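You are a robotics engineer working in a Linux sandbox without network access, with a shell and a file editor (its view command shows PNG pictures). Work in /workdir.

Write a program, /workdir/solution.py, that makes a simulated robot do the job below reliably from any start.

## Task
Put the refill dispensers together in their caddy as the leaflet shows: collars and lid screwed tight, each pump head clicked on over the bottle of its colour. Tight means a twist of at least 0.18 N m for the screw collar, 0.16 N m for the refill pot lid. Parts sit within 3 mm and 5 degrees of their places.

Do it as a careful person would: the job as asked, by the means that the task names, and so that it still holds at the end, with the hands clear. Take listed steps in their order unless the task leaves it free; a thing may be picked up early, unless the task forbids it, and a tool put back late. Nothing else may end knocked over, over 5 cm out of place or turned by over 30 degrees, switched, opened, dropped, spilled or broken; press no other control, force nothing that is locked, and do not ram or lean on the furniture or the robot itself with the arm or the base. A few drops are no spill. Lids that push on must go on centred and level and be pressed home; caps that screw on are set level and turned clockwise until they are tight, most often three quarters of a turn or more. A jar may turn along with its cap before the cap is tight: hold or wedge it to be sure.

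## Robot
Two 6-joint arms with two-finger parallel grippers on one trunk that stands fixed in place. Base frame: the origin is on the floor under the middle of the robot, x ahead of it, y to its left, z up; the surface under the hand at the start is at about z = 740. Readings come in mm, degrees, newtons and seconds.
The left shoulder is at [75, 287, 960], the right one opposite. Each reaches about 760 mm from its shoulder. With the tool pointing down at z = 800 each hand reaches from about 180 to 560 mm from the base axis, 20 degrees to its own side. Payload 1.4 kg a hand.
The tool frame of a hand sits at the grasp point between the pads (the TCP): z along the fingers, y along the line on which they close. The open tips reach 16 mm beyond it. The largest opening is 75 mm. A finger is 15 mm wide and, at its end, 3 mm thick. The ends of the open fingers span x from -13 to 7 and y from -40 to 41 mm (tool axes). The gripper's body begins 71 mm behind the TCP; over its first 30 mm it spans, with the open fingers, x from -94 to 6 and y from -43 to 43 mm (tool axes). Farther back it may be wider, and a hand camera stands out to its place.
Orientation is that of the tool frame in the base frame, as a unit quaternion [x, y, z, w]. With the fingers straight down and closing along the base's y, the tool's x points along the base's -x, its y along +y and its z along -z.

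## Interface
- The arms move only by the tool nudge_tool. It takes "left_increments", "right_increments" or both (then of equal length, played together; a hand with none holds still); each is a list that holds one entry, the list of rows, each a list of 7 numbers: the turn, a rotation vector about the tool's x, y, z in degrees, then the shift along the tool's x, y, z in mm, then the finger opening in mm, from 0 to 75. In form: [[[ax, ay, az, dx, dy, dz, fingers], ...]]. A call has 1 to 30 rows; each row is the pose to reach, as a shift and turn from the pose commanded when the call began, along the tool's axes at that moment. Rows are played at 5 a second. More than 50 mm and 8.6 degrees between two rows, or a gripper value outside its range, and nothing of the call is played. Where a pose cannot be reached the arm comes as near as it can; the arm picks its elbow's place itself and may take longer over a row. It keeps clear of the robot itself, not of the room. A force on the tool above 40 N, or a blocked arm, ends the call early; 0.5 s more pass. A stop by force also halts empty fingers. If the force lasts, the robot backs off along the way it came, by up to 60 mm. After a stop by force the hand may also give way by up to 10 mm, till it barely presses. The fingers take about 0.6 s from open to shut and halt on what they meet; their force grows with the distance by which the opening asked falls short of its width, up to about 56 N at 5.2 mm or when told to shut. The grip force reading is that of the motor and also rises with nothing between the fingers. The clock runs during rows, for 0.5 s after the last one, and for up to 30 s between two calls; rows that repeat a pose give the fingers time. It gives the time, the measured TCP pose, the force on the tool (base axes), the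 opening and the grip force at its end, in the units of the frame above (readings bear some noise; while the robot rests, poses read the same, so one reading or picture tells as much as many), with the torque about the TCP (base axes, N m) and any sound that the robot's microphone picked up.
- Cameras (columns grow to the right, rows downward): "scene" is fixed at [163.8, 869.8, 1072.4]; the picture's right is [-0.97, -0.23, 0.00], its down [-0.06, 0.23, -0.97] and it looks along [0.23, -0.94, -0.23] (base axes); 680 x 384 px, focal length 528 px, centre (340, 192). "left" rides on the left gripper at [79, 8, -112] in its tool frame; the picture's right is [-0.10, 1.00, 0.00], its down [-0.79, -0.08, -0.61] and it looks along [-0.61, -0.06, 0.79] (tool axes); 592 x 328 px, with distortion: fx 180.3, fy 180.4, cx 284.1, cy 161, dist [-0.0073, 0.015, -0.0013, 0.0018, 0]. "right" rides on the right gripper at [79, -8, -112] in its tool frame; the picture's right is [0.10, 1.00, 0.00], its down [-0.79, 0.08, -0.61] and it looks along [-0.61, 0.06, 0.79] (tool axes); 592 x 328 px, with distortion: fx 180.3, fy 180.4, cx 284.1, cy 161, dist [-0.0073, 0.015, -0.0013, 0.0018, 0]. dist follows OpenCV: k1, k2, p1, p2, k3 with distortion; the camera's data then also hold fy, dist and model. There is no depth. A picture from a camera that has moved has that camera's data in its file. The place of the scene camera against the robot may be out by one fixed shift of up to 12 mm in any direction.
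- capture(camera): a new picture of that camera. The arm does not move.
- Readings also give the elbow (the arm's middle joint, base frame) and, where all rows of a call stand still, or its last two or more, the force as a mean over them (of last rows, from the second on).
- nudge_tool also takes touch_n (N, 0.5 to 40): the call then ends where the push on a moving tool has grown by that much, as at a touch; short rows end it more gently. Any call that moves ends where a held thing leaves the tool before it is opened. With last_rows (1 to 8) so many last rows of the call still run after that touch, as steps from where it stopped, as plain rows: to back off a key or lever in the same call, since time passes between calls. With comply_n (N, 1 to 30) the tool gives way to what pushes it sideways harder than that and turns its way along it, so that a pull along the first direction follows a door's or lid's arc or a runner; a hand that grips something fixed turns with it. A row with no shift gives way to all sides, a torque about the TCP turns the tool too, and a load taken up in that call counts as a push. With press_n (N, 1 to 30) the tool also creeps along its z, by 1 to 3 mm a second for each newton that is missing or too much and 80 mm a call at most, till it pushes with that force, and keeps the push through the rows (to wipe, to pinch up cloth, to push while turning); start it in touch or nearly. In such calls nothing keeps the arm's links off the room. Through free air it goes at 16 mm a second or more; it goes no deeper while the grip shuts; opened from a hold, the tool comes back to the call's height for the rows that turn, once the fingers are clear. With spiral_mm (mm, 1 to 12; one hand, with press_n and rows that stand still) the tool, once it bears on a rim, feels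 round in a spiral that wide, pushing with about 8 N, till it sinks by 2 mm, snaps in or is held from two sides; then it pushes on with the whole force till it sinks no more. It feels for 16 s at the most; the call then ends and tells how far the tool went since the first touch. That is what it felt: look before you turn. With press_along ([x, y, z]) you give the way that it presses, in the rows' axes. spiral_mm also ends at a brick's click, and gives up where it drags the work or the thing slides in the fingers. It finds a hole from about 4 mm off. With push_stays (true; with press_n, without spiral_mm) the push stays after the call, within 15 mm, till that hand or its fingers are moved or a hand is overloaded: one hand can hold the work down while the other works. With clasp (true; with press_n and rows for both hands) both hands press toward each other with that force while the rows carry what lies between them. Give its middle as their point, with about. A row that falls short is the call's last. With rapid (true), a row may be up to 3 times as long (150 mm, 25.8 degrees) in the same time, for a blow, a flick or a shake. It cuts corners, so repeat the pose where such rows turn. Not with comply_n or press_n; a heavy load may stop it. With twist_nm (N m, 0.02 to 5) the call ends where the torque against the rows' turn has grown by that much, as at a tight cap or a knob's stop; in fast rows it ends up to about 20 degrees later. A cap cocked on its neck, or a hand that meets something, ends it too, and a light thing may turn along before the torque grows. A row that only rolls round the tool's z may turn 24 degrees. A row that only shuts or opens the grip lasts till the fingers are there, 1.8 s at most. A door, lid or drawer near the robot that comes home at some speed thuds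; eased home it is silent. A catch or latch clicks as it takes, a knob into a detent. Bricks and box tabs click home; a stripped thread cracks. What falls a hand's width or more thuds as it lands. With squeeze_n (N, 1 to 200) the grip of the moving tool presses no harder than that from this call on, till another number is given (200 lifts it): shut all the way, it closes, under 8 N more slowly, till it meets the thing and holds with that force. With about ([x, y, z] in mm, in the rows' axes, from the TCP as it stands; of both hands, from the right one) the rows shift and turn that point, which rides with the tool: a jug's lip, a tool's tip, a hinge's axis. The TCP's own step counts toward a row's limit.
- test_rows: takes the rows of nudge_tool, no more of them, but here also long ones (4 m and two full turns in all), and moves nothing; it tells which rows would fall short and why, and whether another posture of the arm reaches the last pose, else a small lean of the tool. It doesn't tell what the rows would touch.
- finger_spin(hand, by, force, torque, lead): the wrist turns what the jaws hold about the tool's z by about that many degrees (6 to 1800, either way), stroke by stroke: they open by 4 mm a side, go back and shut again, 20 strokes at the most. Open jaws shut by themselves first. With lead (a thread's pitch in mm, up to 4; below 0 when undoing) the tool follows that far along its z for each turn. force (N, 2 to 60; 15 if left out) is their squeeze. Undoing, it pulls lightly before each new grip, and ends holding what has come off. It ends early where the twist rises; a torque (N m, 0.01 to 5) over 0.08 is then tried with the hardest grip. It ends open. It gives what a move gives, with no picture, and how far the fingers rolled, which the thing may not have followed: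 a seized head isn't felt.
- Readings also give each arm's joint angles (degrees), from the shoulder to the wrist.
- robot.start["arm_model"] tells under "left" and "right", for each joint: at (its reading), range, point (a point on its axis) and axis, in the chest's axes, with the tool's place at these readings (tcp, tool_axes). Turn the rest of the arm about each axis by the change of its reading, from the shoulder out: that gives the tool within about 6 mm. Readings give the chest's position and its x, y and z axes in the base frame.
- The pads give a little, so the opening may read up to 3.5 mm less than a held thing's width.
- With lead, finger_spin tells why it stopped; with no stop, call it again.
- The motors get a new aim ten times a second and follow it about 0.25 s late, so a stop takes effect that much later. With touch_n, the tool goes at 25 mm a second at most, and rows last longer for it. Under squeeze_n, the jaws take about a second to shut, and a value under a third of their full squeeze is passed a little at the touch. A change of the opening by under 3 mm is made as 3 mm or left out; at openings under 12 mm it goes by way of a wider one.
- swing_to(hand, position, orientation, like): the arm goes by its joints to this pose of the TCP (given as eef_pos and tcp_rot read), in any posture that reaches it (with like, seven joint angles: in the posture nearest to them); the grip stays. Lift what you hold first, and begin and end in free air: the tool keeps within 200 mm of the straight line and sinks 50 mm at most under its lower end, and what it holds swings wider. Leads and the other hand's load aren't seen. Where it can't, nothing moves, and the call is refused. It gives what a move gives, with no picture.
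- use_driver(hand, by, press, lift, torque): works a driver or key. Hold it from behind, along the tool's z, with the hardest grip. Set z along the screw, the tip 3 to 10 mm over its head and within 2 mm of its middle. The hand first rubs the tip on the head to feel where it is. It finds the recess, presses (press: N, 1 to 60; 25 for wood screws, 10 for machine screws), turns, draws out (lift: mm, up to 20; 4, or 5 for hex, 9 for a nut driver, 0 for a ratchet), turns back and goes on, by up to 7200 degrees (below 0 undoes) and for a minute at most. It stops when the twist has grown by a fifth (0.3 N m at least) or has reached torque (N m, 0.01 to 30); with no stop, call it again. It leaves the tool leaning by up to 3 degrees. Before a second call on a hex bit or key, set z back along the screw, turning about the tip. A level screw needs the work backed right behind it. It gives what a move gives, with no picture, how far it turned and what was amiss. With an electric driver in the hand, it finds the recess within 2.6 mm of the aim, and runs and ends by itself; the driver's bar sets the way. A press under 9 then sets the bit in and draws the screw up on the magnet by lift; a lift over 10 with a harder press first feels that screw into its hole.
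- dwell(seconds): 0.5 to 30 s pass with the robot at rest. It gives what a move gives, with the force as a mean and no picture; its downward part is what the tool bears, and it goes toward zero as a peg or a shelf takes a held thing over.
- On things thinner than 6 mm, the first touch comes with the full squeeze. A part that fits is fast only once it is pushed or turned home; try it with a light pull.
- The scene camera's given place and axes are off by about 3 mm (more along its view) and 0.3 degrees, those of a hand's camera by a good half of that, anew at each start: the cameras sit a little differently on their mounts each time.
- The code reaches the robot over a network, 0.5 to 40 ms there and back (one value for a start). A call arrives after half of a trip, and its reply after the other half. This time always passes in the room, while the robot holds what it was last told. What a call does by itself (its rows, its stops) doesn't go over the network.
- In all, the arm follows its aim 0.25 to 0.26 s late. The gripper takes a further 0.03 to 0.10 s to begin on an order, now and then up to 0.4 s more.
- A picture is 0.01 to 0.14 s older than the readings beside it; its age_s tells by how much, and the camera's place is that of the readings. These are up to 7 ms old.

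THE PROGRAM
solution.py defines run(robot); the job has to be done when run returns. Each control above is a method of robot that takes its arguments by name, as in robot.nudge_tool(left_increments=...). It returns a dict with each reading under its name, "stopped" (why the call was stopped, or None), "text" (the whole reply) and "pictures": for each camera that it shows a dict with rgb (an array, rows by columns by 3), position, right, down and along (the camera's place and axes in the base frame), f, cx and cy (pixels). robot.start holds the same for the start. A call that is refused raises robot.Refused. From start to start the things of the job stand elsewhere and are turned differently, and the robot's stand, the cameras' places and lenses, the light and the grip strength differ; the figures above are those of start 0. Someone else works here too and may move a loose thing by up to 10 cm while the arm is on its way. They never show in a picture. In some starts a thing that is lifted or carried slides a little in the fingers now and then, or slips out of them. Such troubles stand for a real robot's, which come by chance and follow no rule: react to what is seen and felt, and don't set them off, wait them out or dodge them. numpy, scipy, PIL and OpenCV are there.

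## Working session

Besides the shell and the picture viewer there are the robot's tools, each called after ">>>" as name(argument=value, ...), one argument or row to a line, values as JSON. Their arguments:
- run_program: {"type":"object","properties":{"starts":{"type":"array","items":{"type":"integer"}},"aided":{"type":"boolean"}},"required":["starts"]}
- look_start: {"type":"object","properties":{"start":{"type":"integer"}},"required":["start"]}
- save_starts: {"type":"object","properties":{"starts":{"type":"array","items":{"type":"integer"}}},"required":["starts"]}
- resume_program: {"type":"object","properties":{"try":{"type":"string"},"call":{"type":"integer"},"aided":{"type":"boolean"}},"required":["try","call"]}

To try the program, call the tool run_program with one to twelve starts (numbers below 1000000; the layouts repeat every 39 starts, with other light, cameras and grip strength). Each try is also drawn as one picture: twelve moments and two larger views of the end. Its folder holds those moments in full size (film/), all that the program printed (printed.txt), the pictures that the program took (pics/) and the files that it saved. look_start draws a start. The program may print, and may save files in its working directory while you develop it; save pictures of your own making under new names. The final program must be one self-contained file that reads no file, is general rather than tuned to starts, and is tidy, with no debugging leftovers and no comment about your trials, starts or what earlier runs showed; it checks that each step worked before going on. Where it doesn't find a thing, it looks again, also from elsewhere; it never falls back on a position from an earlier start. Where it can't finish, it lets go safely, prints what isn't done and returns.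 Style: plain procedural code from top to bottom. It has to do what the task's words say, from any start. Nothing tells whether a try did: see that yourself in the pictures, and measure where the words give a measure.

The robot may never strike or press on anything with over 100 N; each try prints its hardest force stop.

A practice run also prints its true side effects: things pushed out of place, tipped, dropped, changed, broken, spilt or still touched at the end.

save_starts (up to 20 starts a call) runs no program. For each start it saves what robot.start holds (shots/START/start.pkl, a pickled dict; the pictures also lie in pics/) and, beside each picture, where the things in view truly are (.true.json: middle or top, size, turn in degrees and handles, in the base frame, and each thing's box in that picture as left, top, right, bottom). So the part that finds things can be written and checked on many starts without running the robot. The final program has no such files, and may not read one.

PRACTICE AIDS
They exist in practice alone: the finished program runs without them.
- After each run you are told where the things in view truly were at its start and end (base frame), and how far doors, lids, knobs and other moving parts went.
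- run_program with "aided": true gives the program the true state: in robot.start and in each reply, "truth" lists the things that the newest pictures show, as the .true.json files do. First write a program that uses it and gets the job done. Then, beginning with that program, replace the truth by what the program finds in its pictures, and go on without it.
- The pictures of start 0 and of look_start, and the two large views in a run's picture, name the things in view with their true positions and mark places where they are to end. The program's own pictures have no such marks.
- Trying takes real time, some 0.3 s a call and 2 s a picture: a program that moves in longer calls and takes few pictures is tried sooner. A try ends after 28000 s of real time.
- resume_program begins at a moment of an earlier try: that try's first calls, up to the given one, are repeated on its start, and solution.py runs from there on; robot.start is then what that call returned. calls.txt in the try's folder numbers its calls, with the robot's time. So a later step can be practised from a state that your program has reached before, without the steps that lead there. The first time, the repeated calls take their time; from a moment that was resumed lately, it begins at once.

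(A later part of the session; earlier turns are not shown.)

View /workdir/tmp/m0.png

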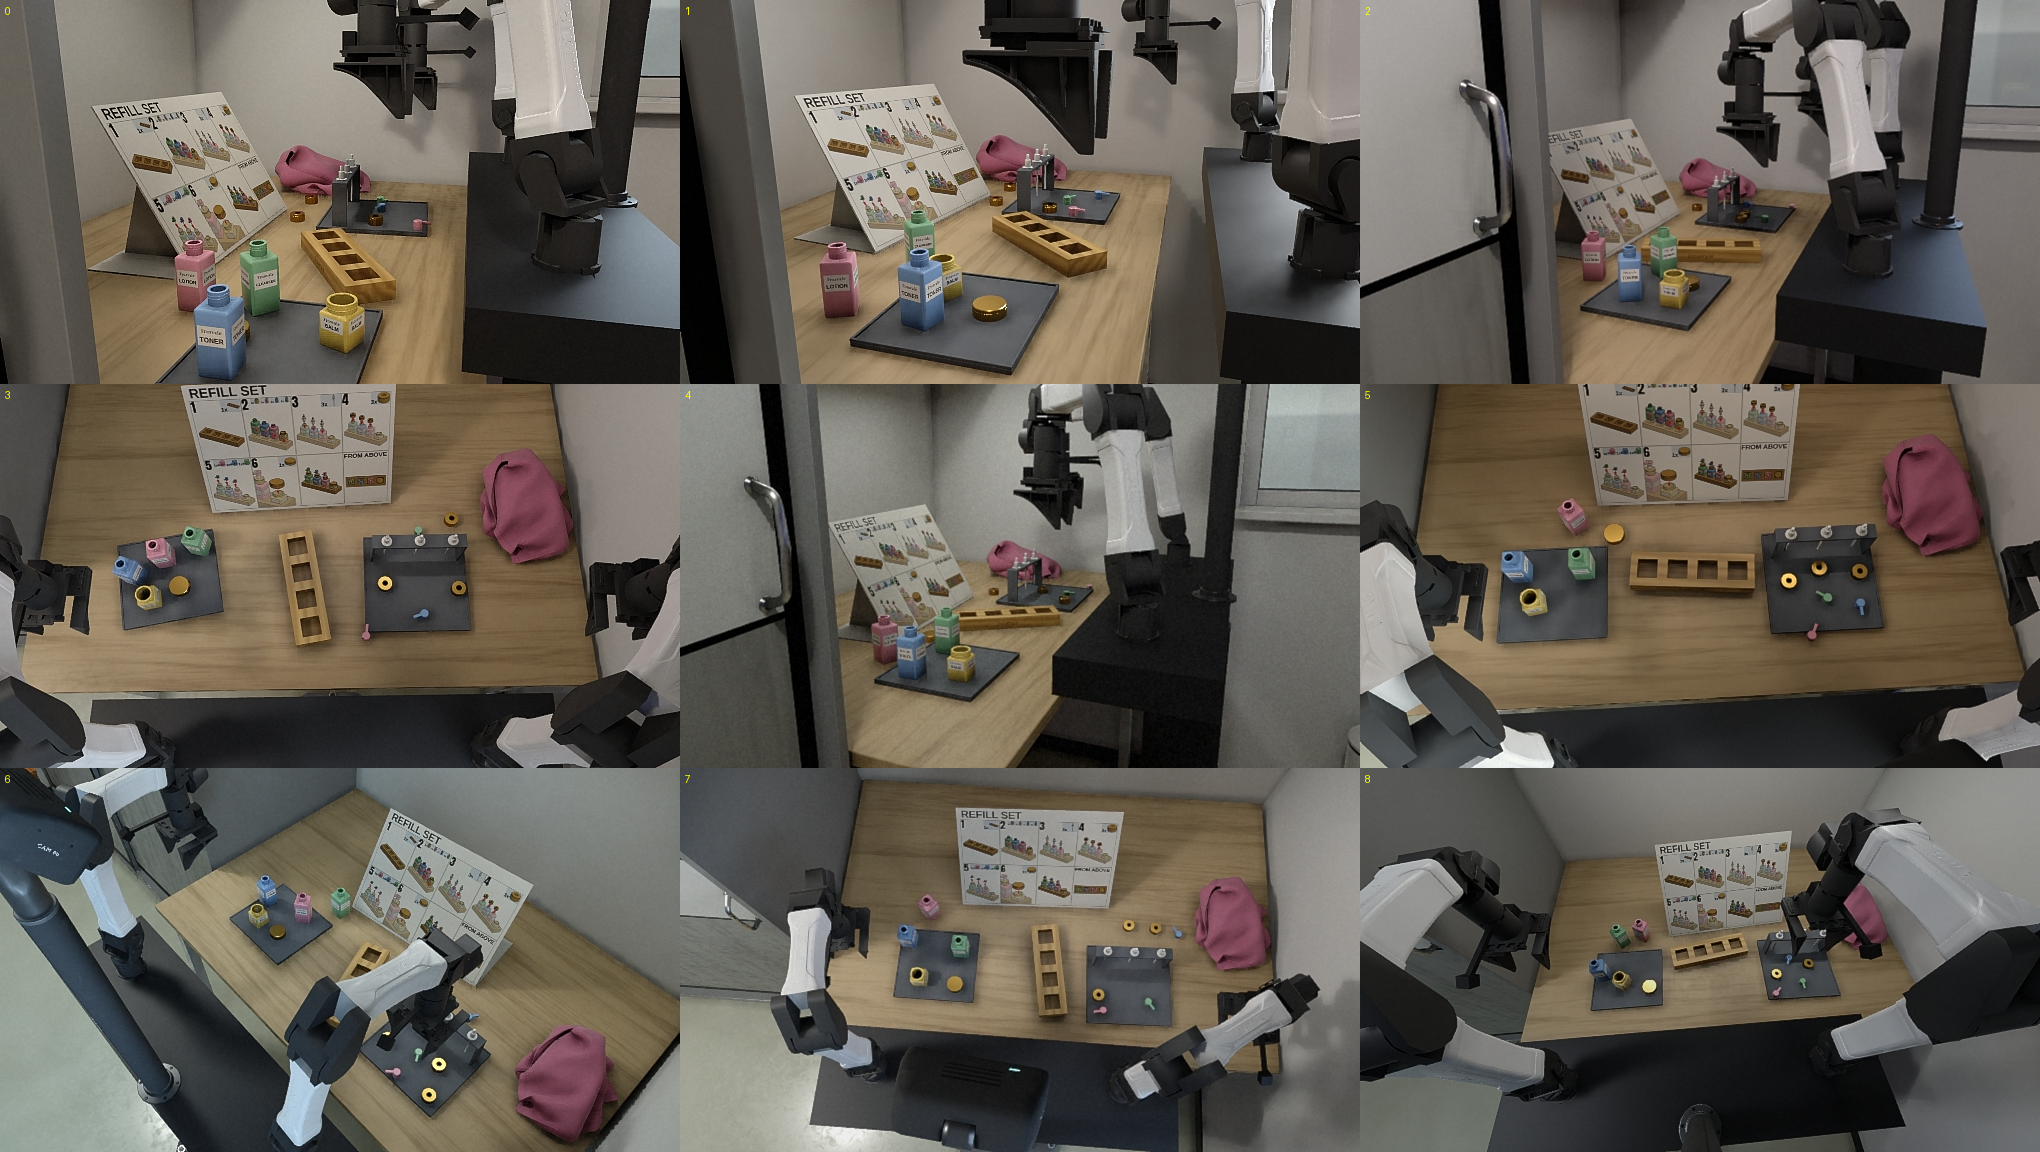

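View /workdir/tmp/m9.png

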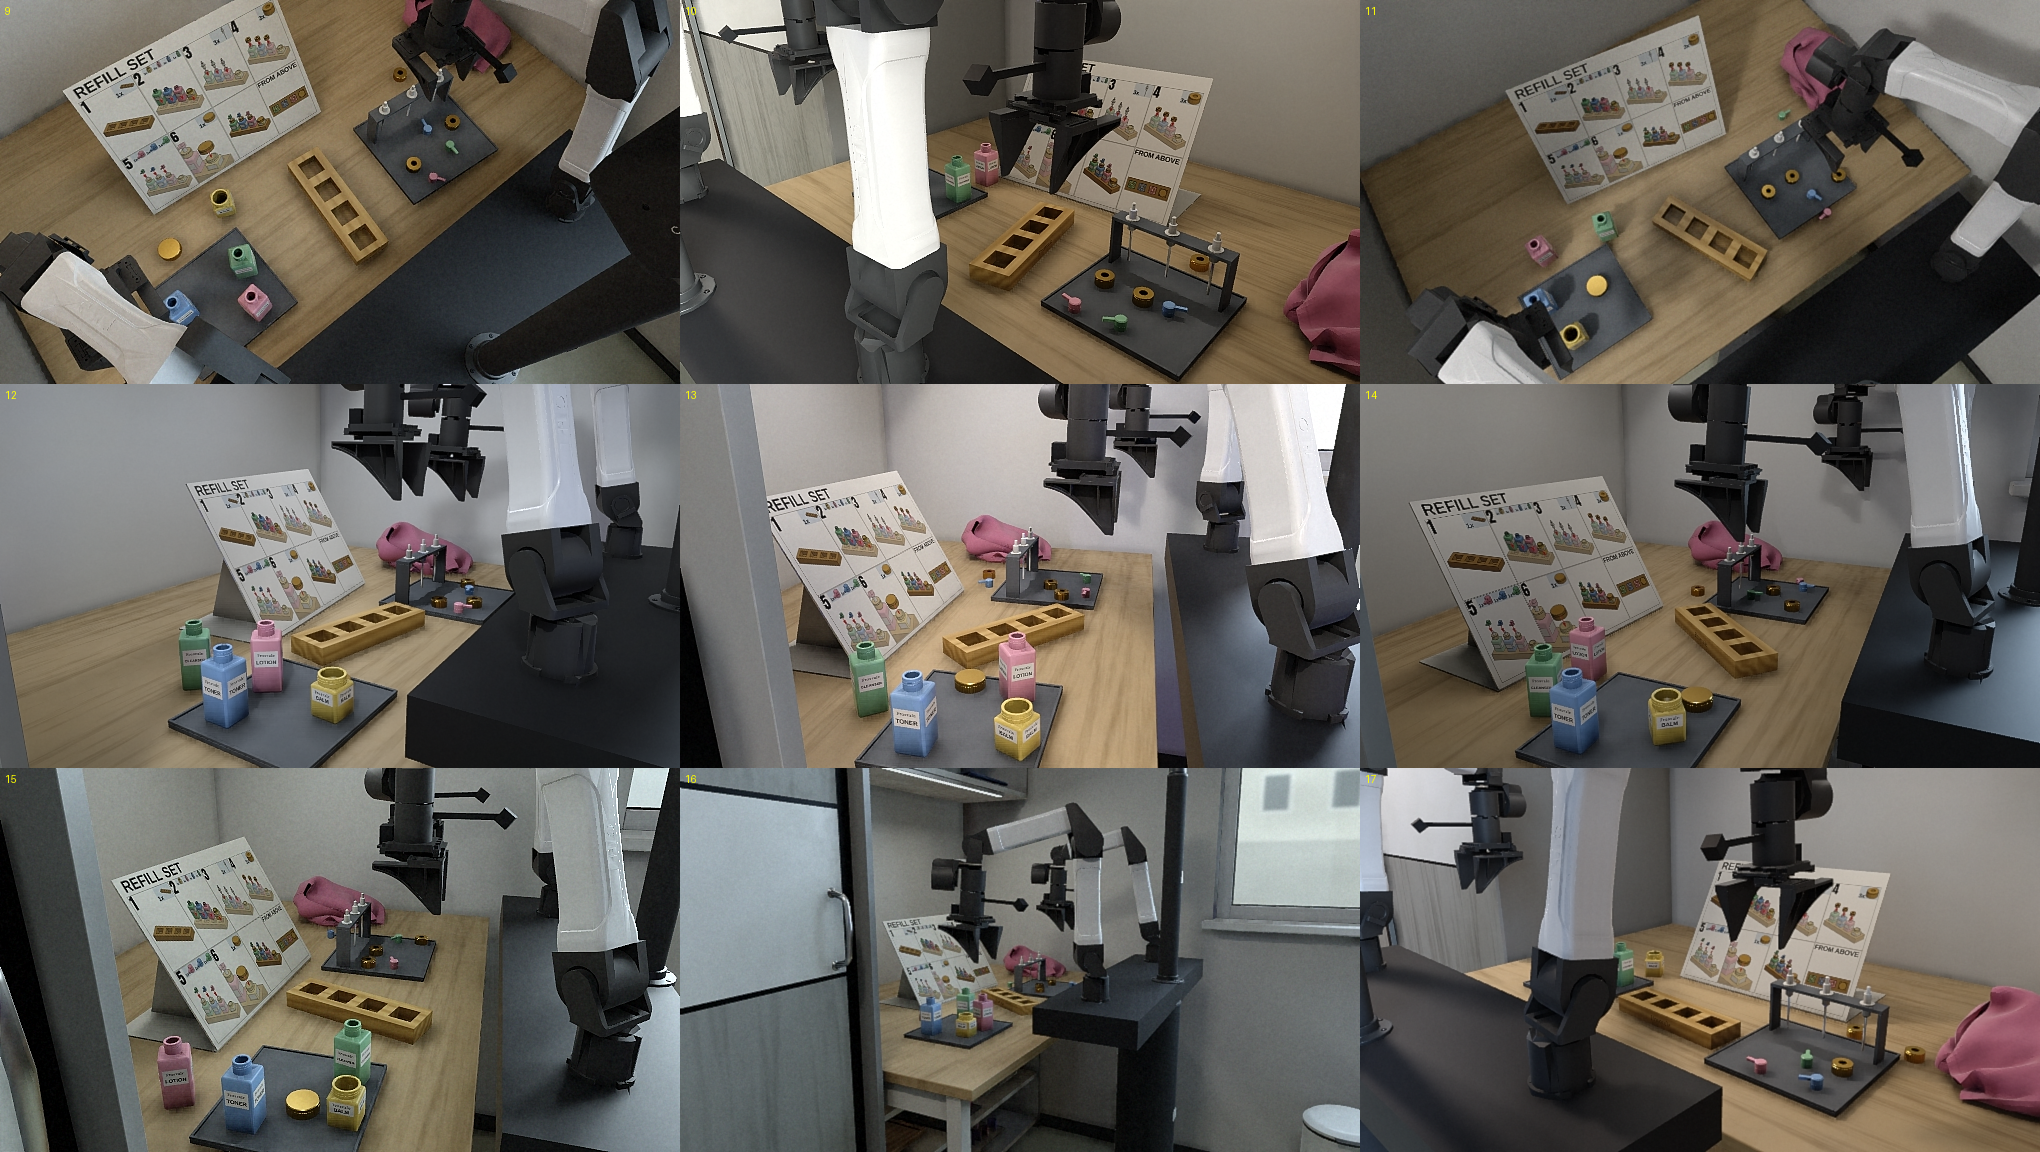

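```bash
cd /workdir; cat > tmp/tab.py <<'E'
import json,glob,pickle
import numpy as np
def truth(s):
    T={}
    for c in ['scene','left','right']:
        for t in json.load(open(f'shots/{s}/pics/000_{c}.true.json'))['things']:
            T[(t['name'],tuple(t['centre']))]=t
    return list(T.values())
if __name__=='__main__':
  names=set()
  for s in range(39):
    T=truth(s)
    d=pickle.load(open(f'shots/{s}/start.pkl','rb'))
    out=f"{s:2d} "
    for n,ab in [('bottle caddy','cad'),('pump board','brd'),('cleanser dispenser','G'),('toner dispenser','B'),('lotion dispenser','P'),('refill pot','Y'),('refill pot lid','L')]:
        for t in T:
            if t['name']==n: out+=f"{ab}({t['centre'][0]:.0f},{t['centre'][1]:.0f},{t['foot_top_z'][0]:.0f},{t['yaw']:.0f}{'/%d'%t['tilt'] if t['tilt'] else ''}) "
    print(out)
    out="     "
    for n,ab in [('screw collar','c'),('pump head','h')]:
        for t in T:
            if t['name']==n: out+=f"{ab}({t['centre'][0]:.0f},{t['centre'][1]:.0f},{t['foot_top_z'][0]:.0f},{t['yaw']:.0f}{'/%d'%t['tilt'] if t['tilt'] else ''}) "
    print(out)
    names|={(t['name'],tuple(t['size'])) for t in T}
  print(names)
E
python3 tmp/tab.py
```

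```text
 0 cad(355,92,740,122) brd(352,-214,740,-86) G(424,272,748,-136/2) B(410,415,748,-90) P(518,269,740,-94) Y(299,331,748,-112) L(430,351,748,-168) 
     c(342,-145,748,-86) c(526,-304,740,-88) c(513,-156,740,-93) h(351,-293,748,-136) h(347,-232,748,159) h(246,-131,748,-86) 
 1 cad(431,27,740,-43) G(597,172,740,-46) B(503,345,748,-12) P(627,336,740,25) Y(511,270,748,66) L(431,300,748,-47) 
     c(470,-167,748,-64) c(620,-348,740,56) c(608,-213,740,-77) h(444,-244,748,-36) h(380,-299,748,-101) h(409,-153,748,-100) 
 2 cad(420,30,740,-161) G(444,173,748,-123) B(452,295,748,29) P(570,224,740,-70) Y(370,290,748,-90) L(376,216,748,-73) 
     c(410,-235,748,-90) c(413,-281,748,-10) c(572,-331,740,-74) h(358,-253,748,95) h(433,-386,748,-110) h(308,-422,740,-143) 
 3 cad(406,44,740,10) G(505,281,748,166/2) B(437,420,748,-109) P(478,357,748,-80) Y(383,381,748,-80) L(412,321,748,-107) 
     c(410,-135,748,-90) c(567,-296,740,175) c(397,-297,748,79) h(531,-217,740,-94) h(338,-210,748,-162) h(303,-91,740,82) 
 4 cad(429,3,740,-148) brd(415,-255,740,-90) G(460,235,748,-90) B(460,365,748,-90) P(561,307,740,66) Y(370,340,748,-90) L(539,170,740,52) 
     c(342,-197,748,33) c(434,-275,748,146) c(574,-233,740,-174) h(346,-255,748,-90) h(323,-387,740,17) 
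 5 cad(443,62,740,-95) G(460,285,748,-90) B(460,415,748,-90) P(571,306,740,39) Y(389,383,748,100) L(541,226,740,-99) 
     c(410,-135,748,-90) c(435,-201,748,-96) c(423,-284,748,42) h(375,-203,748,147) h(347,-275,748,-90) h(303,-174,740,61) 
 6 cad(471,-49,740,-161) brd(463,-296,740,-89) G(616,164,740,87) B(488,334,748,-94) P(522,215,748,-144) Y(420,290,748,-90) L(431,220,748,-41) 
     c(417,-217,748,-28) c(385,-379,748,0) c(457,-345,748,32) h(438,-296,748,-61) h(619,-314,740,57) h(366,-285,748,-138) 
 7 cad(371,-110,740,-171) G(410,135,748,-90) B(429,283,748,-95) P(521,236,740,141) Y(320,240,748,-90) L(310,143,748,163) 
     c(308,-249,748,-2) c(516,-405,740,-37) c(519,-329,740,-53) h(293,-388,748,-53) h(509,-465,740,126) h(265,-255,748,-166) 
 8 cad(440,-71,740,-81) brd(362,-358,740,-91) G(507,227,740,-50) B(378,278,748,6) P(524,155,740,-118) Y(345,213,748,-118) L(324,129,748,56) 
     c(334,-279,748,-31) c(362,-394,748,76) h(294,-357,748,-91) h(382,-332,748,-115) h(274,-268,748,42) 
 9 cad(361,-5,740,-5) brd(362,-254,740,-95) G(369,214,748,65) B(367,353,748,-178) P(290,241,748,-79) Y(504,175,740,159) L(495,311,740,94) 
     c(327,-187,748,5) c(523,-325,740,-6) c(351,-324,748,-95) h(304,-277,748,-96) h(380,-270,748,74) h(272,-203,748,-58) 
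10 cad(464,-113,740,14) brd(465,-355,740,-90) G(508,120,748,-94) B(510,265,748,-90) P(614,145,740,1) Y(420,240,748,-90) L(420,160,748,-90) 
     c(460,-285,748,-90) c(460,-355,748,-90) c(619,-371,740,129) h(381,-356,748,-145) h(463,-406,748,23) h(375,-283,748,172) 
11 cad(396,42,740,-155) brd(415,-205,740,-90) G(537,223,740,-15) B(460,415,748,-90) P(564,366,740,-177) Y(370,390,748,-90) L(438,304,748,111) 
     c(410,-135,748,-90) c(410,-205,748,-90) c(352,-299,748,137) h(561,-301,740,-1) h(342,-219,748,-70) h(294,-211,740,-173) 
12 cad(414,81,740,76) brd(365,-205,740,-90) G(522,359,740,134) B(410,415,748,-90) P(422,323,748,127) Y(307,337,748,176) L(343,277,748,79) 
     c(360,-135,748,-90) c(359,-299,748,30) c(300,-171,748,37) h(516,-291,740,-68) h(336,-239,748,-172) h(306,-122,748,-81) 
13 cad(421,-12,740,52) G(560,244,740,-139) B(460,315,748,-90) P(372,184,748,-144) Y(345,290,748,-114/1) L(445,169,748,-46) 
     c(377,-225,748,-1) c(577,-348,740,-79) c(412,-285,748,7) h(343,-353,748,43) h(563,-278,740,120) h(329,-239,748,175) 
14 cad(420,107,740,138) G(549,410,740,-66) B(460,465,748,-90) P(557,304,740,89) Y(369,407,748,128) L(367,325,748,79) 
     c(346,-93,748,129) c(570,-124,740,-89) c(410,-176,748,6) h(436,-125,748,-78) h(347,-225,748,-90) h(376,-275,740,-175) 
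15 cad(401,36,740,-16) brd(415,-255,740,-90) G(355,243,748,-102) B(460,365,748,-90) P(572,338,740,-150) Y(341,325,748,-92) L(401,320,748,-92) 
     c(429,-174,748,-36) c(339,-347,748,79) c(428,-248,748,75) h(398,-333,748,146) h(561,-354,740,144/180) h(377,-187,748,24) 
16 cad(432,40,740,149) brd(415,-205,740,-90) G(441,281,748,95) B(460,415,748,-90) P(361,323,748,161) Y(370,390,748,-90) L(563,299,740,-74) 
     c(410,-135,748,-90) c(435,-185,748,1) c(420,-259,748,-121) h(554,-194,740,-11) h(336,-260,748,-112) h(267,-195,734,-103/90) 
17 cad(445,-93,740,-93) brd(465,-355,740,-90) G(510,135,748,-90) B(510,265,748,-90) P(501,189,748,5) Y(618,143,740,-145) L(410,168,748,54) 
     c(590,-486,740,2) c(610,-376,740,-154) c(460,-425,748,-90) h(450,-371,748,116) h(392,-410,748,-152) h(382,-323,748,178) 
18 cad(458,9,740,-26) G(474,212,748,41) B(527,295,748,35/2) P(595,287,740,-129) Y(594,161,740,-125) L(388,254,748,79) 
     c(477,-189,748,31) c(619,-308,740,45) c(447,-344,748,13) h(395,-299,748,-105) h(377,-346,748,-104) h(518,-423,740,150) 
19 cad(447,84,740,-3) G(510,285,748,-90) B(510,415,748,-90) P(510,350,748,-90) Y(450,294,748,-80) L(621,357,740,-82) 
     c(449,-143,748,-87) c(448,-242,748,-57) c(604,-246,740,-162) h(396,-242,748,-4) h(422,-312,748,47) h(490,-79,740,-100) 
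20 cad(359,68,740,-24) brd(365,-255,740,-90) G(409,249,748,-89) B(357,377,748,-131) P(520,339,740,140) Y(491,214,740,163) L(341,303,748,176) 
     c(360,-185,748,-90) c(378,-243,748,60) c(524,-249,740,-7) h(297,-255,748,-90) h(334,-326,748,-152) h(297,-185,748,-90) 
21 cad(350,92,740,165) brd(355,-214,740,-86) G(339,269,748,-93) B(385,427,748,70) P(493,309,740,-110) Y(320,390,748,-90) L(323,333,748,-173) 
     c(344,-144,748,-86) c(352,-195,748,-2) c(506,-302,740,-150) h(308,-315,748,15) h(374,-273,748,-40) h(281,-84,740,33) 
22 cad(396,5,740,-35) brd(415,-305,740,-90) G(477,191,748,-90) B(460,315,748,-90) P(460,250,748,-90) Y(563,273,740,13) L(372,182,748,119) 
     c(410,-235,748,-90) c(569,-266,740,167) c(421,-348,748,176) h(335,-279,748,176) h(347,-375,748,-90) h(391,-179,740,-91) 
23 cad(476,42,740,23) brd(465,-205,740,-90) G(501,290,748,23) B(512,429,748,-90) P(576,220,740,-137) Y(408,349,748,118) L(589,388,740,49) 
     c(484,-139,748,-49) c(460,-205,748,-90) c(467,-300,748,-127) h(396,-205,748,-90) h(628,-289,740,82) h(396,-135,748,-90) 
24 cad(411,-67,740,124) G(436,154,748,-6) B(445,283,748,100) P(554,215,740,97) Y(370,240,748,-90) L(363,117,748,155) 
     c(423,-273,748,171) c(352,-371,748,10) c(420,-434,748,-179) h(560,-364,740,-15) h(346,-425,748,-90) h(476,-226,740,120) 
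25 cad(449,114,740,-165) brd(465,-205,740,-90) G(609,347,740,163) B(510,415,748,-90) P(618,284,740,-81) Y(395,355,748,-97) L(439,277,748,-62) 
     c(460,-135,748,-90) c(609,-190,740,-85) c(479,-251,748,87) h(405,-283,748,-113) h(423,-73,740,145) 
26 cad(470,69,740,-26) G(526,265,748,-99) B(470,415,748,144) P(471,259,748,174) Y(434,345,748,-22) L(410,282,748,-85) 
     c(460,-135,748,-90) c(624,-180,740,-145) h(385,-192,748,-9) h(430,-232,748,-138) h(503,-353,734,6/90) 
27 cad(477,-48,740,172) brd(465,-305,740,-90) G(624,274,740,-107) B(525,318,748,-91) P(527,224,748,9) Y(418,277,748,171) L(433,182,748,-22) 
     c(460,-235,748,-90) c(429,-285,748,-176) c(384,-397,748,-45) h(413,-342,748,-132) h(496,-184,740,38) 
28 cad(453,1,740,-156) G(510,235,748,-90) B(510,365,748,-90) P(607,175,740,176) Y(420,340,748,-90) L(403,225,748,127) 
     c(485,-160,748,40) c(472,-229,748,95) c(621,-329,740,-139) h(390,-313,748,138) h(626,-219,740,162) h(559,-122,740,-167) 
29 cad(351,-33,740,-132) G(510,247,740,38) B(410,315,748,-90) P(380,243,748,-170) Y(320,290,748,-90) L(307,192,748,-17) 
     c(296,-221,748,101) c(522,-390,740,-4) c(337,-291,748,-119) h(519,-321,740,175) h(349,-384,748,-112) h(238,-363,740,-73) 
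30 cad(502,-14,740,-90) brd(465,-305,740,-90) G(494,221,748,161) B(501,332,748,13) P(604,194,740,40) Y(407,228,748,-149) L(410,116,740,165) 
     c(474,-224,748,-91) c(472,-287,748,-117) c(627,-372,740,-2) h(397,-267,748,48) h(620,-291,740,-60) h(346,-283,740,177) 
31 cad(404,190,740,159) G(394,441,748,106) B(460,465,748,-90) P(485,366,748,-69) Y(575,395,740,133) L(382,329,748,-120) 
     c(410,-85,748,-90) c(334,-247,748,66) c(566,-128,740,13) h(346,-155,748,-90) h(567,-231,740,-139) h(520,-282,740,-98) 
32 cad(450,34,740,-90) G(568,331,740,-168) B(460,365,748,-90) P(460,300,748,-90) Y(343,338,748,-74/1) L(402,221,748,-179) 
     c(351,-189,748,105) c(427,-277,748,177) c(564,-221,740,179) h(338,-266,748,173) h(577,-339,740,17) h(335,-136,740,12) 
33 cad(462,-34,740,-9) brd(453,-265,740,-89) G(529,219,748,89) B(482,375,748,129) P(612,322,740,142) Y(398,260,748,30) L(592,194,740,-174) 
     c(470,-169,748,-62) c(404,-246,748,179) c(591,-212,740,153) h(620,-286,740,-17) h(391,-311,748,-5) h(398,-135,740,7) 
34 cad(477,-67,740,159) brd(465,-305,740,-90) G(510,185,748,-90) B(481,323,748,86) P(620,202,740,-176) Y(481,254,748,-75) L(620,291,740,-156) 
     c(460,-235,748,-90) c(477,-316,748,-75) c(425,-396,748,96) h(407,-328,748,110) h(586,-396,740,-43) h(331,-286,740,168) 
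35 cad(453,71,740,148) G(480,344,748,-147) B(514,407,748,-92) P(401,334,748,-74) Y(617,349,740,129) L(412,266,748,-66) 
     c(460,-135,748,-90) c(610,-178,740,-8) c(609,-311,740,-1) h(483,-178,748,-113) h(447,-283,748,-12) h(388,-108,748,60) 
36 cad(417,77,740,153) G(575,297,740,-159) B(460,365,748,-90) P(460,300,748,-90) Y(349,332,748,-131) L(371,221,748,148) 
     c(429,-172,748,-159) c(571,-339,740,-166) c(334,-294,748,-54) h(573,-275,740,62) h(419,-286,748,-89) h(449,-376,740,115) 
37 cad(358,-60,740,-174) brd(365,-305,740,-90) G(526,155,740,135) B(370,303,748,90) P(418,240,748,-90) Y(310,278,748,-72) L(307,210,748,135) 
     c(360,-235,748,-90) c(365,-390,748,39) c(525,-405,740,128) h(284,-311,748,-127) h(296,-375,748,-90) h(296,-235,748,-90) 
38 cad(396,31,740,114) G(441,259,748,43) B(464,345,748,97) P(545,190,740,-165) Y(370,340,748,-90) L(370,260,748,-90) 
     c(406,-148,748,-134) c(356,-265,748,-143) c(577,-293,740,167) h(560,-225,740,-111) h(328,-307,748,-93) h(351,-161,748,-10) 
{('pump board', (230.0, 220.0, 98.0)), ('bottle caddy', (256.0, 76.0, 30.0)), ('bottle board', (220.0, 200.0, 11.0)), ('refill set leaflet', (420.0, 193.0, 265.0)), ('screw collar', (31.0, 29.0, 17.0)), ('toner dispenser', (40.0, 40.0, 94.0)), ('refill pot lid', (44.0, 44.0, 16.0)), ('pump insert', (22.0, 22.0, 109.0)), ('cleanser dispenser', (40.0, 40.0, 94.0)), ('refill pot', (40.0, 40.0, 56.0)), ('lotion dispenser', (40.0, 40.0, 94.0)), ('pump head', (18.0, 35.0, 18.0))}
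```

>>> look_start(
  start=5,
)

```text
time: 0.0
left_eef_pos: [274.9, 444.8, 971.3]
left_tcp_rot: [-0.001, 1.0, 0.003, -0.003]
left_wrist_force: [-0.1, 0.7, -1.2]
left_ft_torque: [0.0, -0.02, 0.02]
left_width: 75.0
left_gripper_force: 0.1
left_joint angles: [-29.0, 5.5, 0.0, 100.8, 73.8, 90.5, -28.9]
left_elbow: [100.1, 321.9, 1223.1]
right_eef_pos: [246.7, -481.1, 993.8]
right_tcp_rot: [-0.001, 1.0, -0.009, -0.003]
right_wrist_force: [0.5, 0.2, 0.4]
right_ft_torque: [-0.05, 0.0, -0.03]
right_width: 75.0
right_gripper_force: 0.0
right_joint angles: [-37.5, 4.3, 0.0, 97.0, 78.4, 91.0, -37.6]
right_elbow: [91.9, -324.0, 1223.1]
chest position: [0.1, 0.1, 960.0]
chest axes: [[1.0, 0.0, 0.0], [0.0, 1.0, 0.0], [0.0, 0.0, 1.0]]
pictures: runs/003_start5/pics/000_scene.png, runs/003_start5/pics/000_right.png, runs/003_start5/pics/000_left.png
```

```bash
cd /workdir; python3 -c "
from PIL import Image
im=Image.open('runs/003_start5/pics/000_scene.png'); im.resize((im.width*2,im.height*2),Image.LANCZOS).save('tmp/a.png')
im=Image.open('shots/5/pics/000_scene.png');im.crop((200,0,450,220)).resize((1500,1320),Image.LANCZOS).save('tmp/b.png')
"; cat shots/5/pics/000_left.true.json | head -c 3000; cat shots/5/pics/000_scene.json
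```

```text
{"time_s": 0.0, "things": [{"name": "bottle caddy", "centre": [443.0, 62.0, 755.0], "size": [256.0, 76.0, 30.0], "yaw": -95.0, "tilt": 0, "foot_top_z": [740.0, 770.0], "box": [75, 158, 201, 195]}, {"name": "cleanser dispenser", "centre": [460.0, 285.0, 795.0], "size": [40.0, 40.0, 94.0], "yaw": -90.0, "tilt": 0, "foot_top_z": [748.0, 842.0]}, {"name": "pump insert", "centre": [480.0, -135.0, 812.0], "size": [22.0, 22.0, 109.0], "yaw": -90.0, "tilt": 0, "foot_top_z": [758.0, 867.0], "box": [30, 214, 56, 237]}, {"name": "toner dispenser", "centre": [460.0, 415.0, 795.0], "size": [40.0, 40.0, 94.0], "yaw": -90.0, "tilt": 0, "foot_top_z": [748.0, 842.0], "box": [273, 158, 295, 198]}, {"name": "pump insert", "centre": [480.0, -205.0, 812.0], "size": [22.0, 22.0, 109.0], "yaw": -90.0, "tilt": 0, "foot_top_z": [758.0, 867.0], "box": [-5, 198, 57, 240]}, {"name": "lotion dispenser", "centre": [571.0, 306.0, 787.0], "size": [40.0, 40.0, 94.0], "yaw": 39.0, "tilt": 0, "foot_top_z": [740.0, 834.0], "box": [241, 191, 262, 229]}, {"name": "pump insert", "centre": [480.0, -275.0, 812.0], "size": [22.0, 22.0, 109.0], "yaw": -90.0, "tilt": 0, "foot_top_z": [758.0, 867.0], "box": [-42, 201, 32, 245]}, {"name": "refill pot", "centre": [389.0, 383.0, 776.0], "size": [40.0, 40.0, 56.0], "yaw": 100.0, "tilt": 0, "foot_top_z": [748.0, 804.0], "box": [250, 131, 276, 163]}, {"name": "screw collar", "centre": [410.0, -135.0, 756.0], "size": [31.0, 29.0, 17.0], "yaw": -90.0, "tilt": 0, "foot_top_z": [748.0, 765.0], "box": [44, 169, 69, 183]}, {"name": "pump head", "centre": [375.0, -203.0, 757.0], "size": [18.0, 35.0, 18.0], "yaw": 147.0, "tilt": 0, "foot_top_z": [748.0, 766.0], "box": [-6, 162, 22, 174]}, {"name": "screw collar", "centre": [435.0, -201.0, 756.0], "size": [31.0, 29.0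, 17.0], "yaw": -96.0, "tilt": 0, "foot_top_z": [748.0, 765.0], "box": [29, 180, 54, 194]}, {"name": "pump head", "centre": [347.0, -275.0, 757.0], "size": [18.0, 35.0, 18.0], "yaw": -90.0, "tilt": 0, "foot_top_z": [748.0, 766.0], "box": [-45, 159, -21, 171]}, {"name": "screw collar", "centre": [423.0, -284.0, 756.0], "size": [31.0, 29.0, 17.0], "yaw": 42.0, "tilt": 0, "foot_top_z": [748.0, 765.0], "box": [-14, 180, 17, 195]}, {"name": "pump head", "centre": [303.0, -174.0, 749.0], "size": [18.0, 35.0, 18.0], "yaw": 61.0, "tilt": 0, "foot_top_z": [740.0, 758.0], "box": [-30, 128, -1, 147]}, {"name": "refill pot lid", "centre": [541.0, 226.0, 748.0], "size": [44.0, 44.0, 16.0], "yaw": -99.0, "tilt": 0, "foot_top_z": [740.0, 756.0]}, {"name": "bottle board", "centre": [415.0, 350.0, 745.0], "size": [220.0, 200.0, 11.0], "yaw": -90.0, "tilt": 0, "foot_top_z": [740.0, 751.0], "box": [187, 101, 306, 186]}]}{"position": [58.4, 77.7, 1786.8], "right": [-0.0578, -0.9983, 0.0], "down": [-0.9371, 0.0543, -0.3448], "along": [0.3442, -0.0199, -0.9387], "f": 527.5, "cx": 340.0, "cy": 192.0, "age_s": 0.091}
```

View /workdir/tmp/a.png

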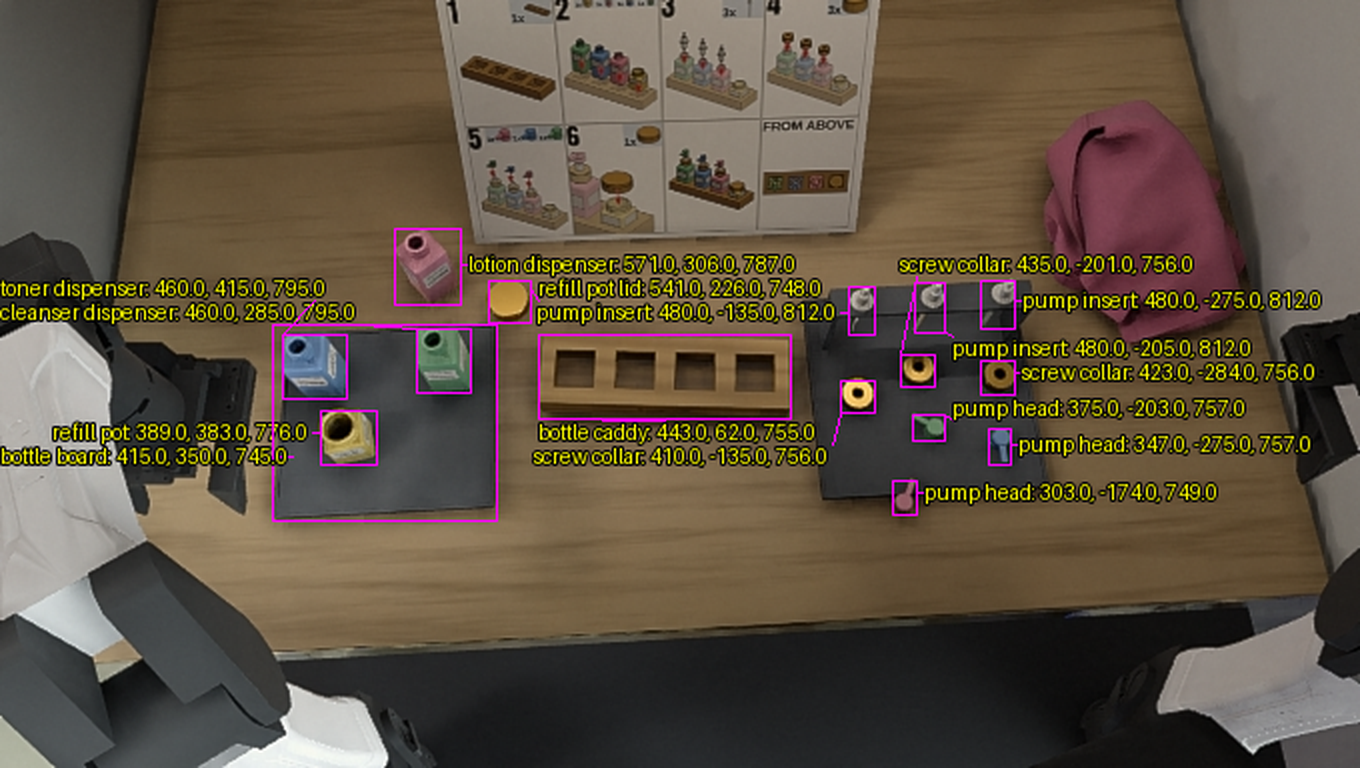

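View /workdir/tmp/b.png

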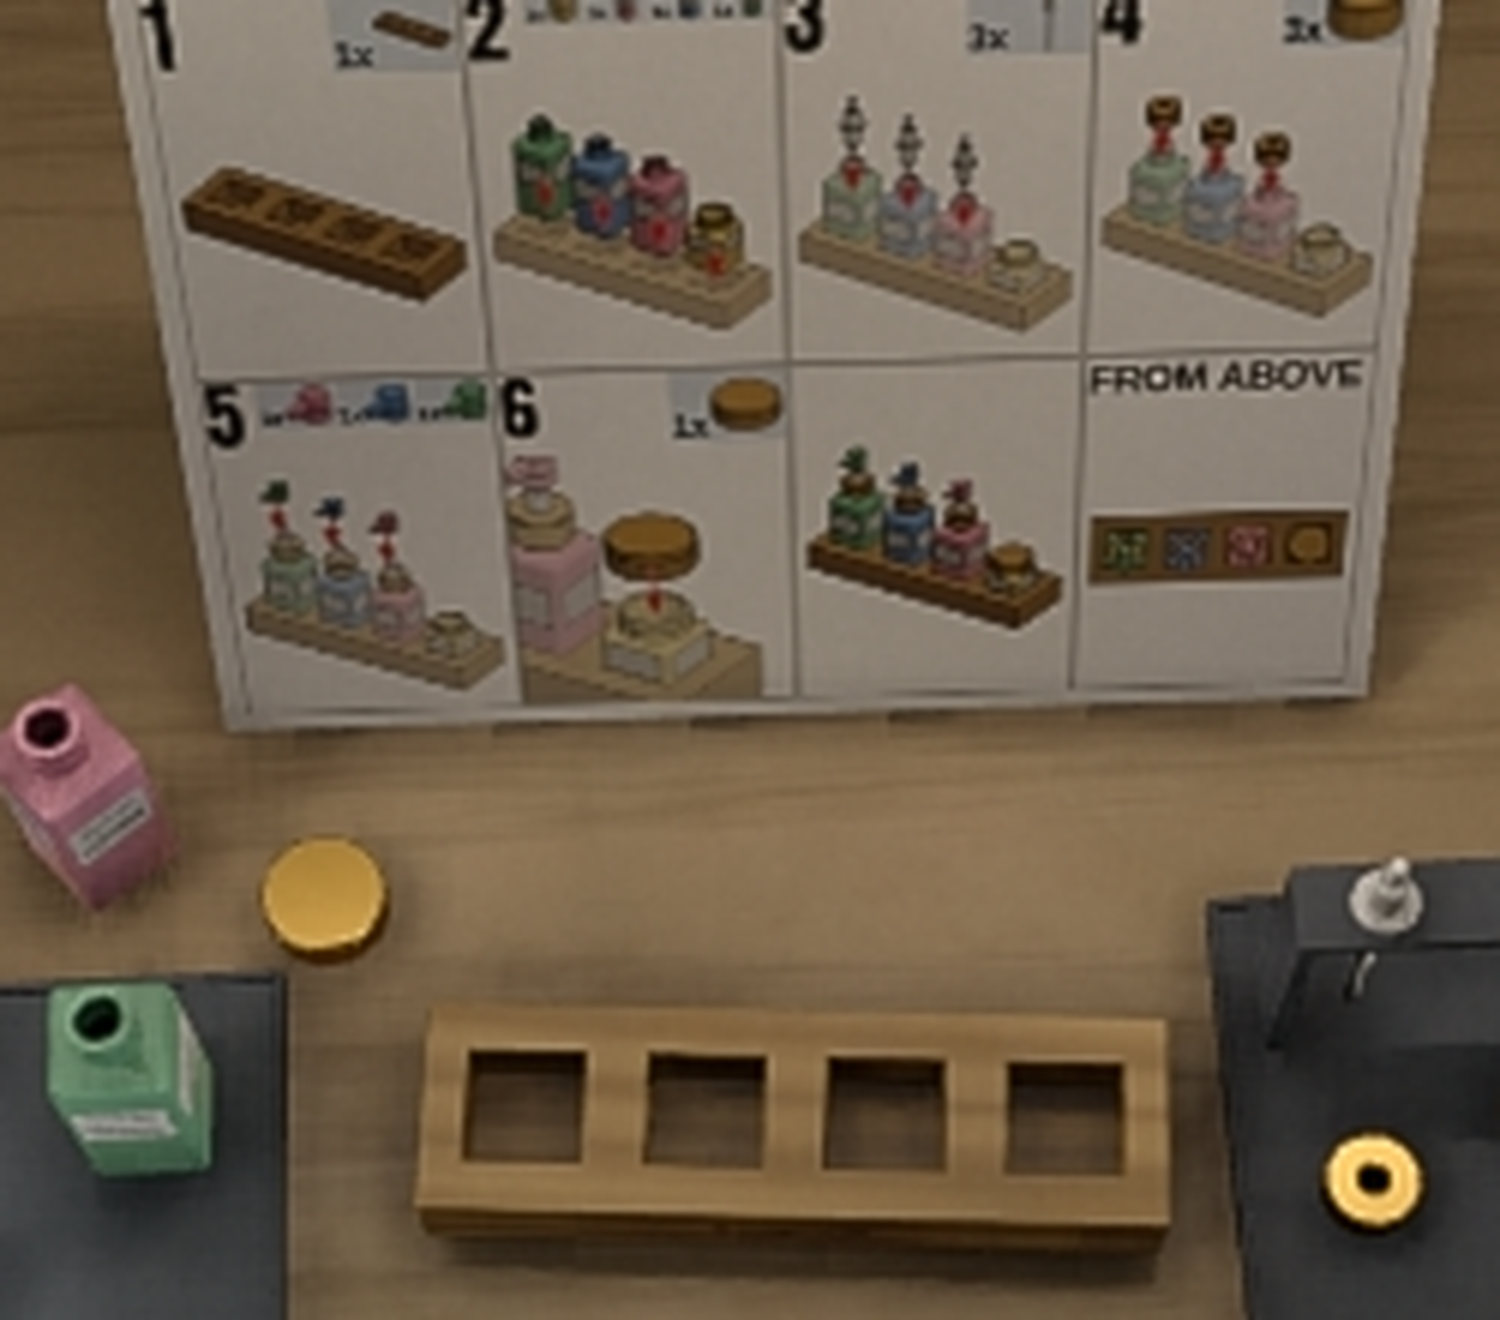

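```bash
cd /workdir; mkdir -p dev; cat > dev/base0.py <<'E'
import numpy as np, pickle, time, os, sys
from scipy.spatial.transform import Rotation as Rot
np.set_printoptions(precision=2, suppress=True, linewidth=200)
LOG=[]
def T_of(p,q):
    T=np.eye(4); T[:3,:3]=Rot.from_quat(q).as_matrix(); T[:3,3]=p; return T
def down(yaw=0,pitch=0,roll=0):
    return (Rot.from_euler('z',yaw,degrees=True)*Rot.from_euler('y',-pitch,degrees=True)*Rot.from_euler('x',roll,degrees=True)).as_matrix()@np.diag([-1.,1,-1])
def pose(p,R):
    T=np.eye(4); T[:3,:3]=R; T[:3,3]=p; return T
class S: pass
def init(robot):
    S.robot=robot; S.r=robot.start
    S.cmd={h:T_of(S.r[h+'_eef_pos'],S.r[h+'_tcp_rot']) for h in('left','right')}
    S.w={h:75 for h in('left','right')}
def meas(h): return T_of(S.r[h+'_eef_pos'],S.r[h+'_tcp_rot'])
def rows_to(A,B,w,step=30,astep=7,hold=0):
    D=np.linalg.inv(A)@B; rv=Rot.from_matrix(D[:3,:3]).as_rotvec(degrees=True)
    n=int(max(1,np.ceil(np.linalg.norm(D[:3,3])/step),np.ceil(np.linalg.norm(rv)/astep)))
    rows=[[*map(float,rv*k/n),*map(float,D[:3,3]*k/n),float(w)] for k in range(1,n+1)]
    return rows+[rows[-1]]*hold
def rec(tag,r,**k):
    LOG.append(dict(tag=tag,cmd={h:S.cmd[h].copy() for h in S.cmd},**{a:b for a,b in r.items()},**k))
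def go(h,B,w=None,step=30,hold=1,tag='',**kw):
    if w is not None: S.w[h]=w
    rows=rows_to(S.cmd[h],B,S.w[h],step=step,hold=hold)
    t=time.time()
    r=S.robot.nudge_tool(**{h+'_increments':[rows]},**kw)
    S.r=r; S.cmd[h]=B.copy(); rec(tag,r,hand=h,wall=time.time()-t)
    return r
def cap(c,tag=''):
    t=time.time()
    r=S.robot.capture(camera=c); rec(tag,r,cam=c,wall=time.time()-t); return r
def save():
    pickle.dump((S.robot.start,LOG),open('log.pkl','wb'))
E
cat dev/base0.py > solution.py; cat >> solution.py <<'E'
def run(robot):
    init(robot)
    print(os.getcwd(), sys.version, [a for a in dir(robot) if not a.startswith('_')])
    print(robot.start.keys())
    r=go('left',pose([400,150,1000],down(0,20)))
    print(r['text']); print(r.keys(), r['pictures'].keys())
    r=cap('left'); print(r['text']); print(r.keys())
    for y in (150,50,-20):
        for (x,z,p) in ((560,900,10),(600,960,10)):
            r=go('left',pose([x,y,z],down(0,p)));print(r['text'])
            cap('left')
    go('left',pose([400,60,1000],down(0,0)))
    r=go('left',pose([430,60,860],down(0,-20)));print(r['text'])
    cap('left')
    r=go('left',pose([370,60,830],down(0,0)));print(r['text'])
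    cap('left')
    r=go('left',pose([430,285,880],down(0,0)));print(r['text'])
    cap('left')
    r=go('right',pose([400,-205,950],down(0,0)));print(r['text'])
    cap('right')
    r=go('right',pose([440,-205,885],down(0,0)));print(r['text'])
    cap('right')
    r=go('right',pose([340,-205,860],down(0,0)));
    r=go('right',pose([340,-205,800],down(0,0)));print(r['text'])
    cap('right')
    cap('scene')
    print([round(l['wall'],2) for l in LOG])
    save()
E
```

```text
(no output)
```

>>> run_program(
  starts=[5],
  aided=true,
)

```text
start 5: the program ran to its end; ended at 26 s after 29 calls; force stops 1, the hardest at 41 N; side effects: none; picture: runs/004_start5/film.png
truly, at the start (base frame, mm): bottle caddy middle [443.0, 62.0, 755.0], turned -95.0 degrees; cleanser dispenser middle [460.0, 285.0, 795.0], turned -90.0 degrees; pump insert middle [480.0, -135.0, 812.0], turned -90.0 degrees; toner dispenser middle [460.0, 415.0, 795.0], turned -90.0 degrees; pump insert middle [480.0, -205.0, 812.0], turned -90.0 degrees; lotion dispenser middle [571.0, 306.0, 787.0], turned 39.0 degrees; pump insert middle [480.0, -275.0, 812.0], turned -90.0 degrees; refill pot middle [389.0, 383.0, 776.0], turned 100.0 degrees; screw collar middle [410.0, -135.0, 756.0], turned -90.0 degrees; pump head middle [375.0, -203.0, 757.0], turned 147.0 degrees; screw collar middle [435.0, -201.0, 756.0], turned -96.0 degrees; pump head middle [347.0, -275.0, 757.0], turned -90.0 degrees; screw collar middle [423.0, -284.0, 756.0], turned 42.0 degrees; pump head middle [303.0, -174.0, 749.0], turned 61.0 degrees; refill pot lid middle [541.0, 226.0, 748.0], turned -99.0 degrees; bottle board middle [415.0, 350.0, 745.0], turned -90.0 degrees
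truly, at the end (base frame, mm): bottle caddy middle [443.0, 62.0, 755.0], turned -95.0 degrees; cleanser dispenser middle [460.0, 285.0, 795.0], turned -90.0 degrees; pump insert middle [480.0, -135.0, 812.0], turned -90.0 degrees; toner dispenser middle [460.0, 415.0, 795.0], turned -90.0 degrees; pump insert middle [480.0, -205.0, 812.0], turned -90.0 degrees; lotion dispenser middle [571.0, 306.0, 787.0], turned 39.0 degrees; pump insert middle [480.0, -275.0, 812.0], turned -90.0 degrees; refill pot middle [389.0, 383.0, 776.0], turned 100.0 degrees; screw collar middle [410.0, -135.0, 756.0], turned -90.0 degrees; pump head middle [375.0, -203.0, 757.0], turned 147.0 degrees; screw collar middle [435.0, -201.0, 756.0], turned -96.0 degrees; pump head middle [347.0, -275.0, 757.0], turned -90.0 degrees; pump head middle [303.0, -174.0, 749.0], turned 61.0 degrees; refill pot lid middle [541.0, 226.0, 748.0], turned -99.0 degrees; pump board middle [415.0, -205.0, 789.0], turned -90.0 degrees; bottle board middle [415.0, 350.0, 745.0], turned -90.0 degrees
ot: [-0.007, 1.0, -0.001, 0.022]
left_wrist_force: [0.6, 0.4, -2.0]
left_ft_torque: [0.04, -0.04, 0.03]
left_width: 75.0
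left_gripper_force: 0.1
left_joint angles: [2.0, 24.8, 0.0, 118.6, 34.0, 90.0, 2.8]
left_elbow: [191.0, 295.0, 1199.9]
right_eef_pos: [400.0, -204.3, 953.4]
right_tcp_rot: [0.001, 1.0, 0.004, 0.003]
right_wrist_force: [-4.1, -1.2, -1.2]
right_ft_torque: [-0.03, -0.06, -0.01]
right_width: 75.0
right_gripper_force: 0.1
right_joint angles: [13.8, 27.4, 0.0, 76.4, 75.7, 89.7, 14.0]
right_elbow: [197.2, -265.9, 1194.1]
right joints allow a turn about the tool's z of: [100.0, -140.0]
chest position: [0.1, 0.1, 960.0]
chest axes: [[1.0, 0.0, 0.0], [0.0, 1.0, 0.0], [0.0, 0.0, 1.0]]
stops so far: 1, the hardest at 41 N
time: 22.9
left_eef_pos: [351.3, 287.7, 796.5]
left_tcp_rot: [-0.007, 1.0, -0.001, 0.023]
left_wrist_force: [0.0, -0.1, -0.2]
left_ft_torque: [0.05, -0.04, 0.04]
left_width: 75.0
left_gripper_force: 0.1
left_joint angles: [2.0, 24.8, 0.0, 118.6, 34.0, 90.0, 2.8]
left_elbow: [191.0, 295.0, 1199.9]
right_eef_pos: [438.2, -204.8, 887.0]
right_tcp_rot: [0.001, 1.0, 0.001, -0.002]
right_wrist_force: [-2.7, -0.9, -0.9]
right_ft_torque: [0.01, -0.01, -0.02]
right_width: 75.0
right_gripper_force: 0.1
right_joint angles: [12.6, 38.6, 0.0, 74.2, 67.4, 89.8, 12.7]
right_elbow: [240.1, -260.0, 1166.0]
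right joints allow a turn about the tool's z of: [110.0, -130.0]
chest position: [0.1, 0.1, 960.0]
chest axes: [[1.0, 0.0, 0.0], [0.0, 1.0, 0.0], [0.0, 0.0, 1.0]]
stops so far: 1, the hardest at 41 N
time: 25.6
left_eef_pos: [351.4, 287.7, 796.6]
left_tcp_rot: [-0.007, 1.0, -0.001, 0.023]
left_wrist_force: [0.1, -0.1, -1.1]
left_ft_torque: [0.07, -0.03, 0.02]
left_width: 75.0
left_gripper_force: 0.1
left_joint angles: [2.0, 24.8, 0.0, 118.6, 34.0, 90.0, 2.8]
left_elbow: [191.0, 295.0, 1199.9]
right_eef_pos: [342.6, -203.3, 804.4]
right_tcp_rot: [0.001, 1.0, 0.003, 0.001]
right_wrist_force: [0.0, 0.1, 0.4]
right_ft_torque: [0.0, 0.06, -0.01]
right_width: 75.0
right_gripper_force: 0.0
right_joint angles: [16.4, 26.6, 0.0, 114.1, 39.1, 89.8, 16.4]
right_elbow: [191.9, -261.0, 1195.9]
right joints allow a turn about the tool's z of: [100.0, -140.0]
chest position: [0.1, 0.1, 960.0]
chest axes: [[1.0, 0.0, 0.0], [0.0, 1.0, 0.0], [0.0, 0.0, 1.0]]
stops so far: 1, the hardest at 41 N
[0.81, 0.67, 0.59, 0.57, 0.25, 0.33, 0.47, 0.39, 0.32, 0.38, 0.48, 0.37, 0.25, 0.39, 0.67, 0.51, 0.47, 0.48, 0.46, 0.68, 0.4, 0.7, 0.46, 0.4, 0.36, 0.45, 0.34, 0.38, 0.31]
```

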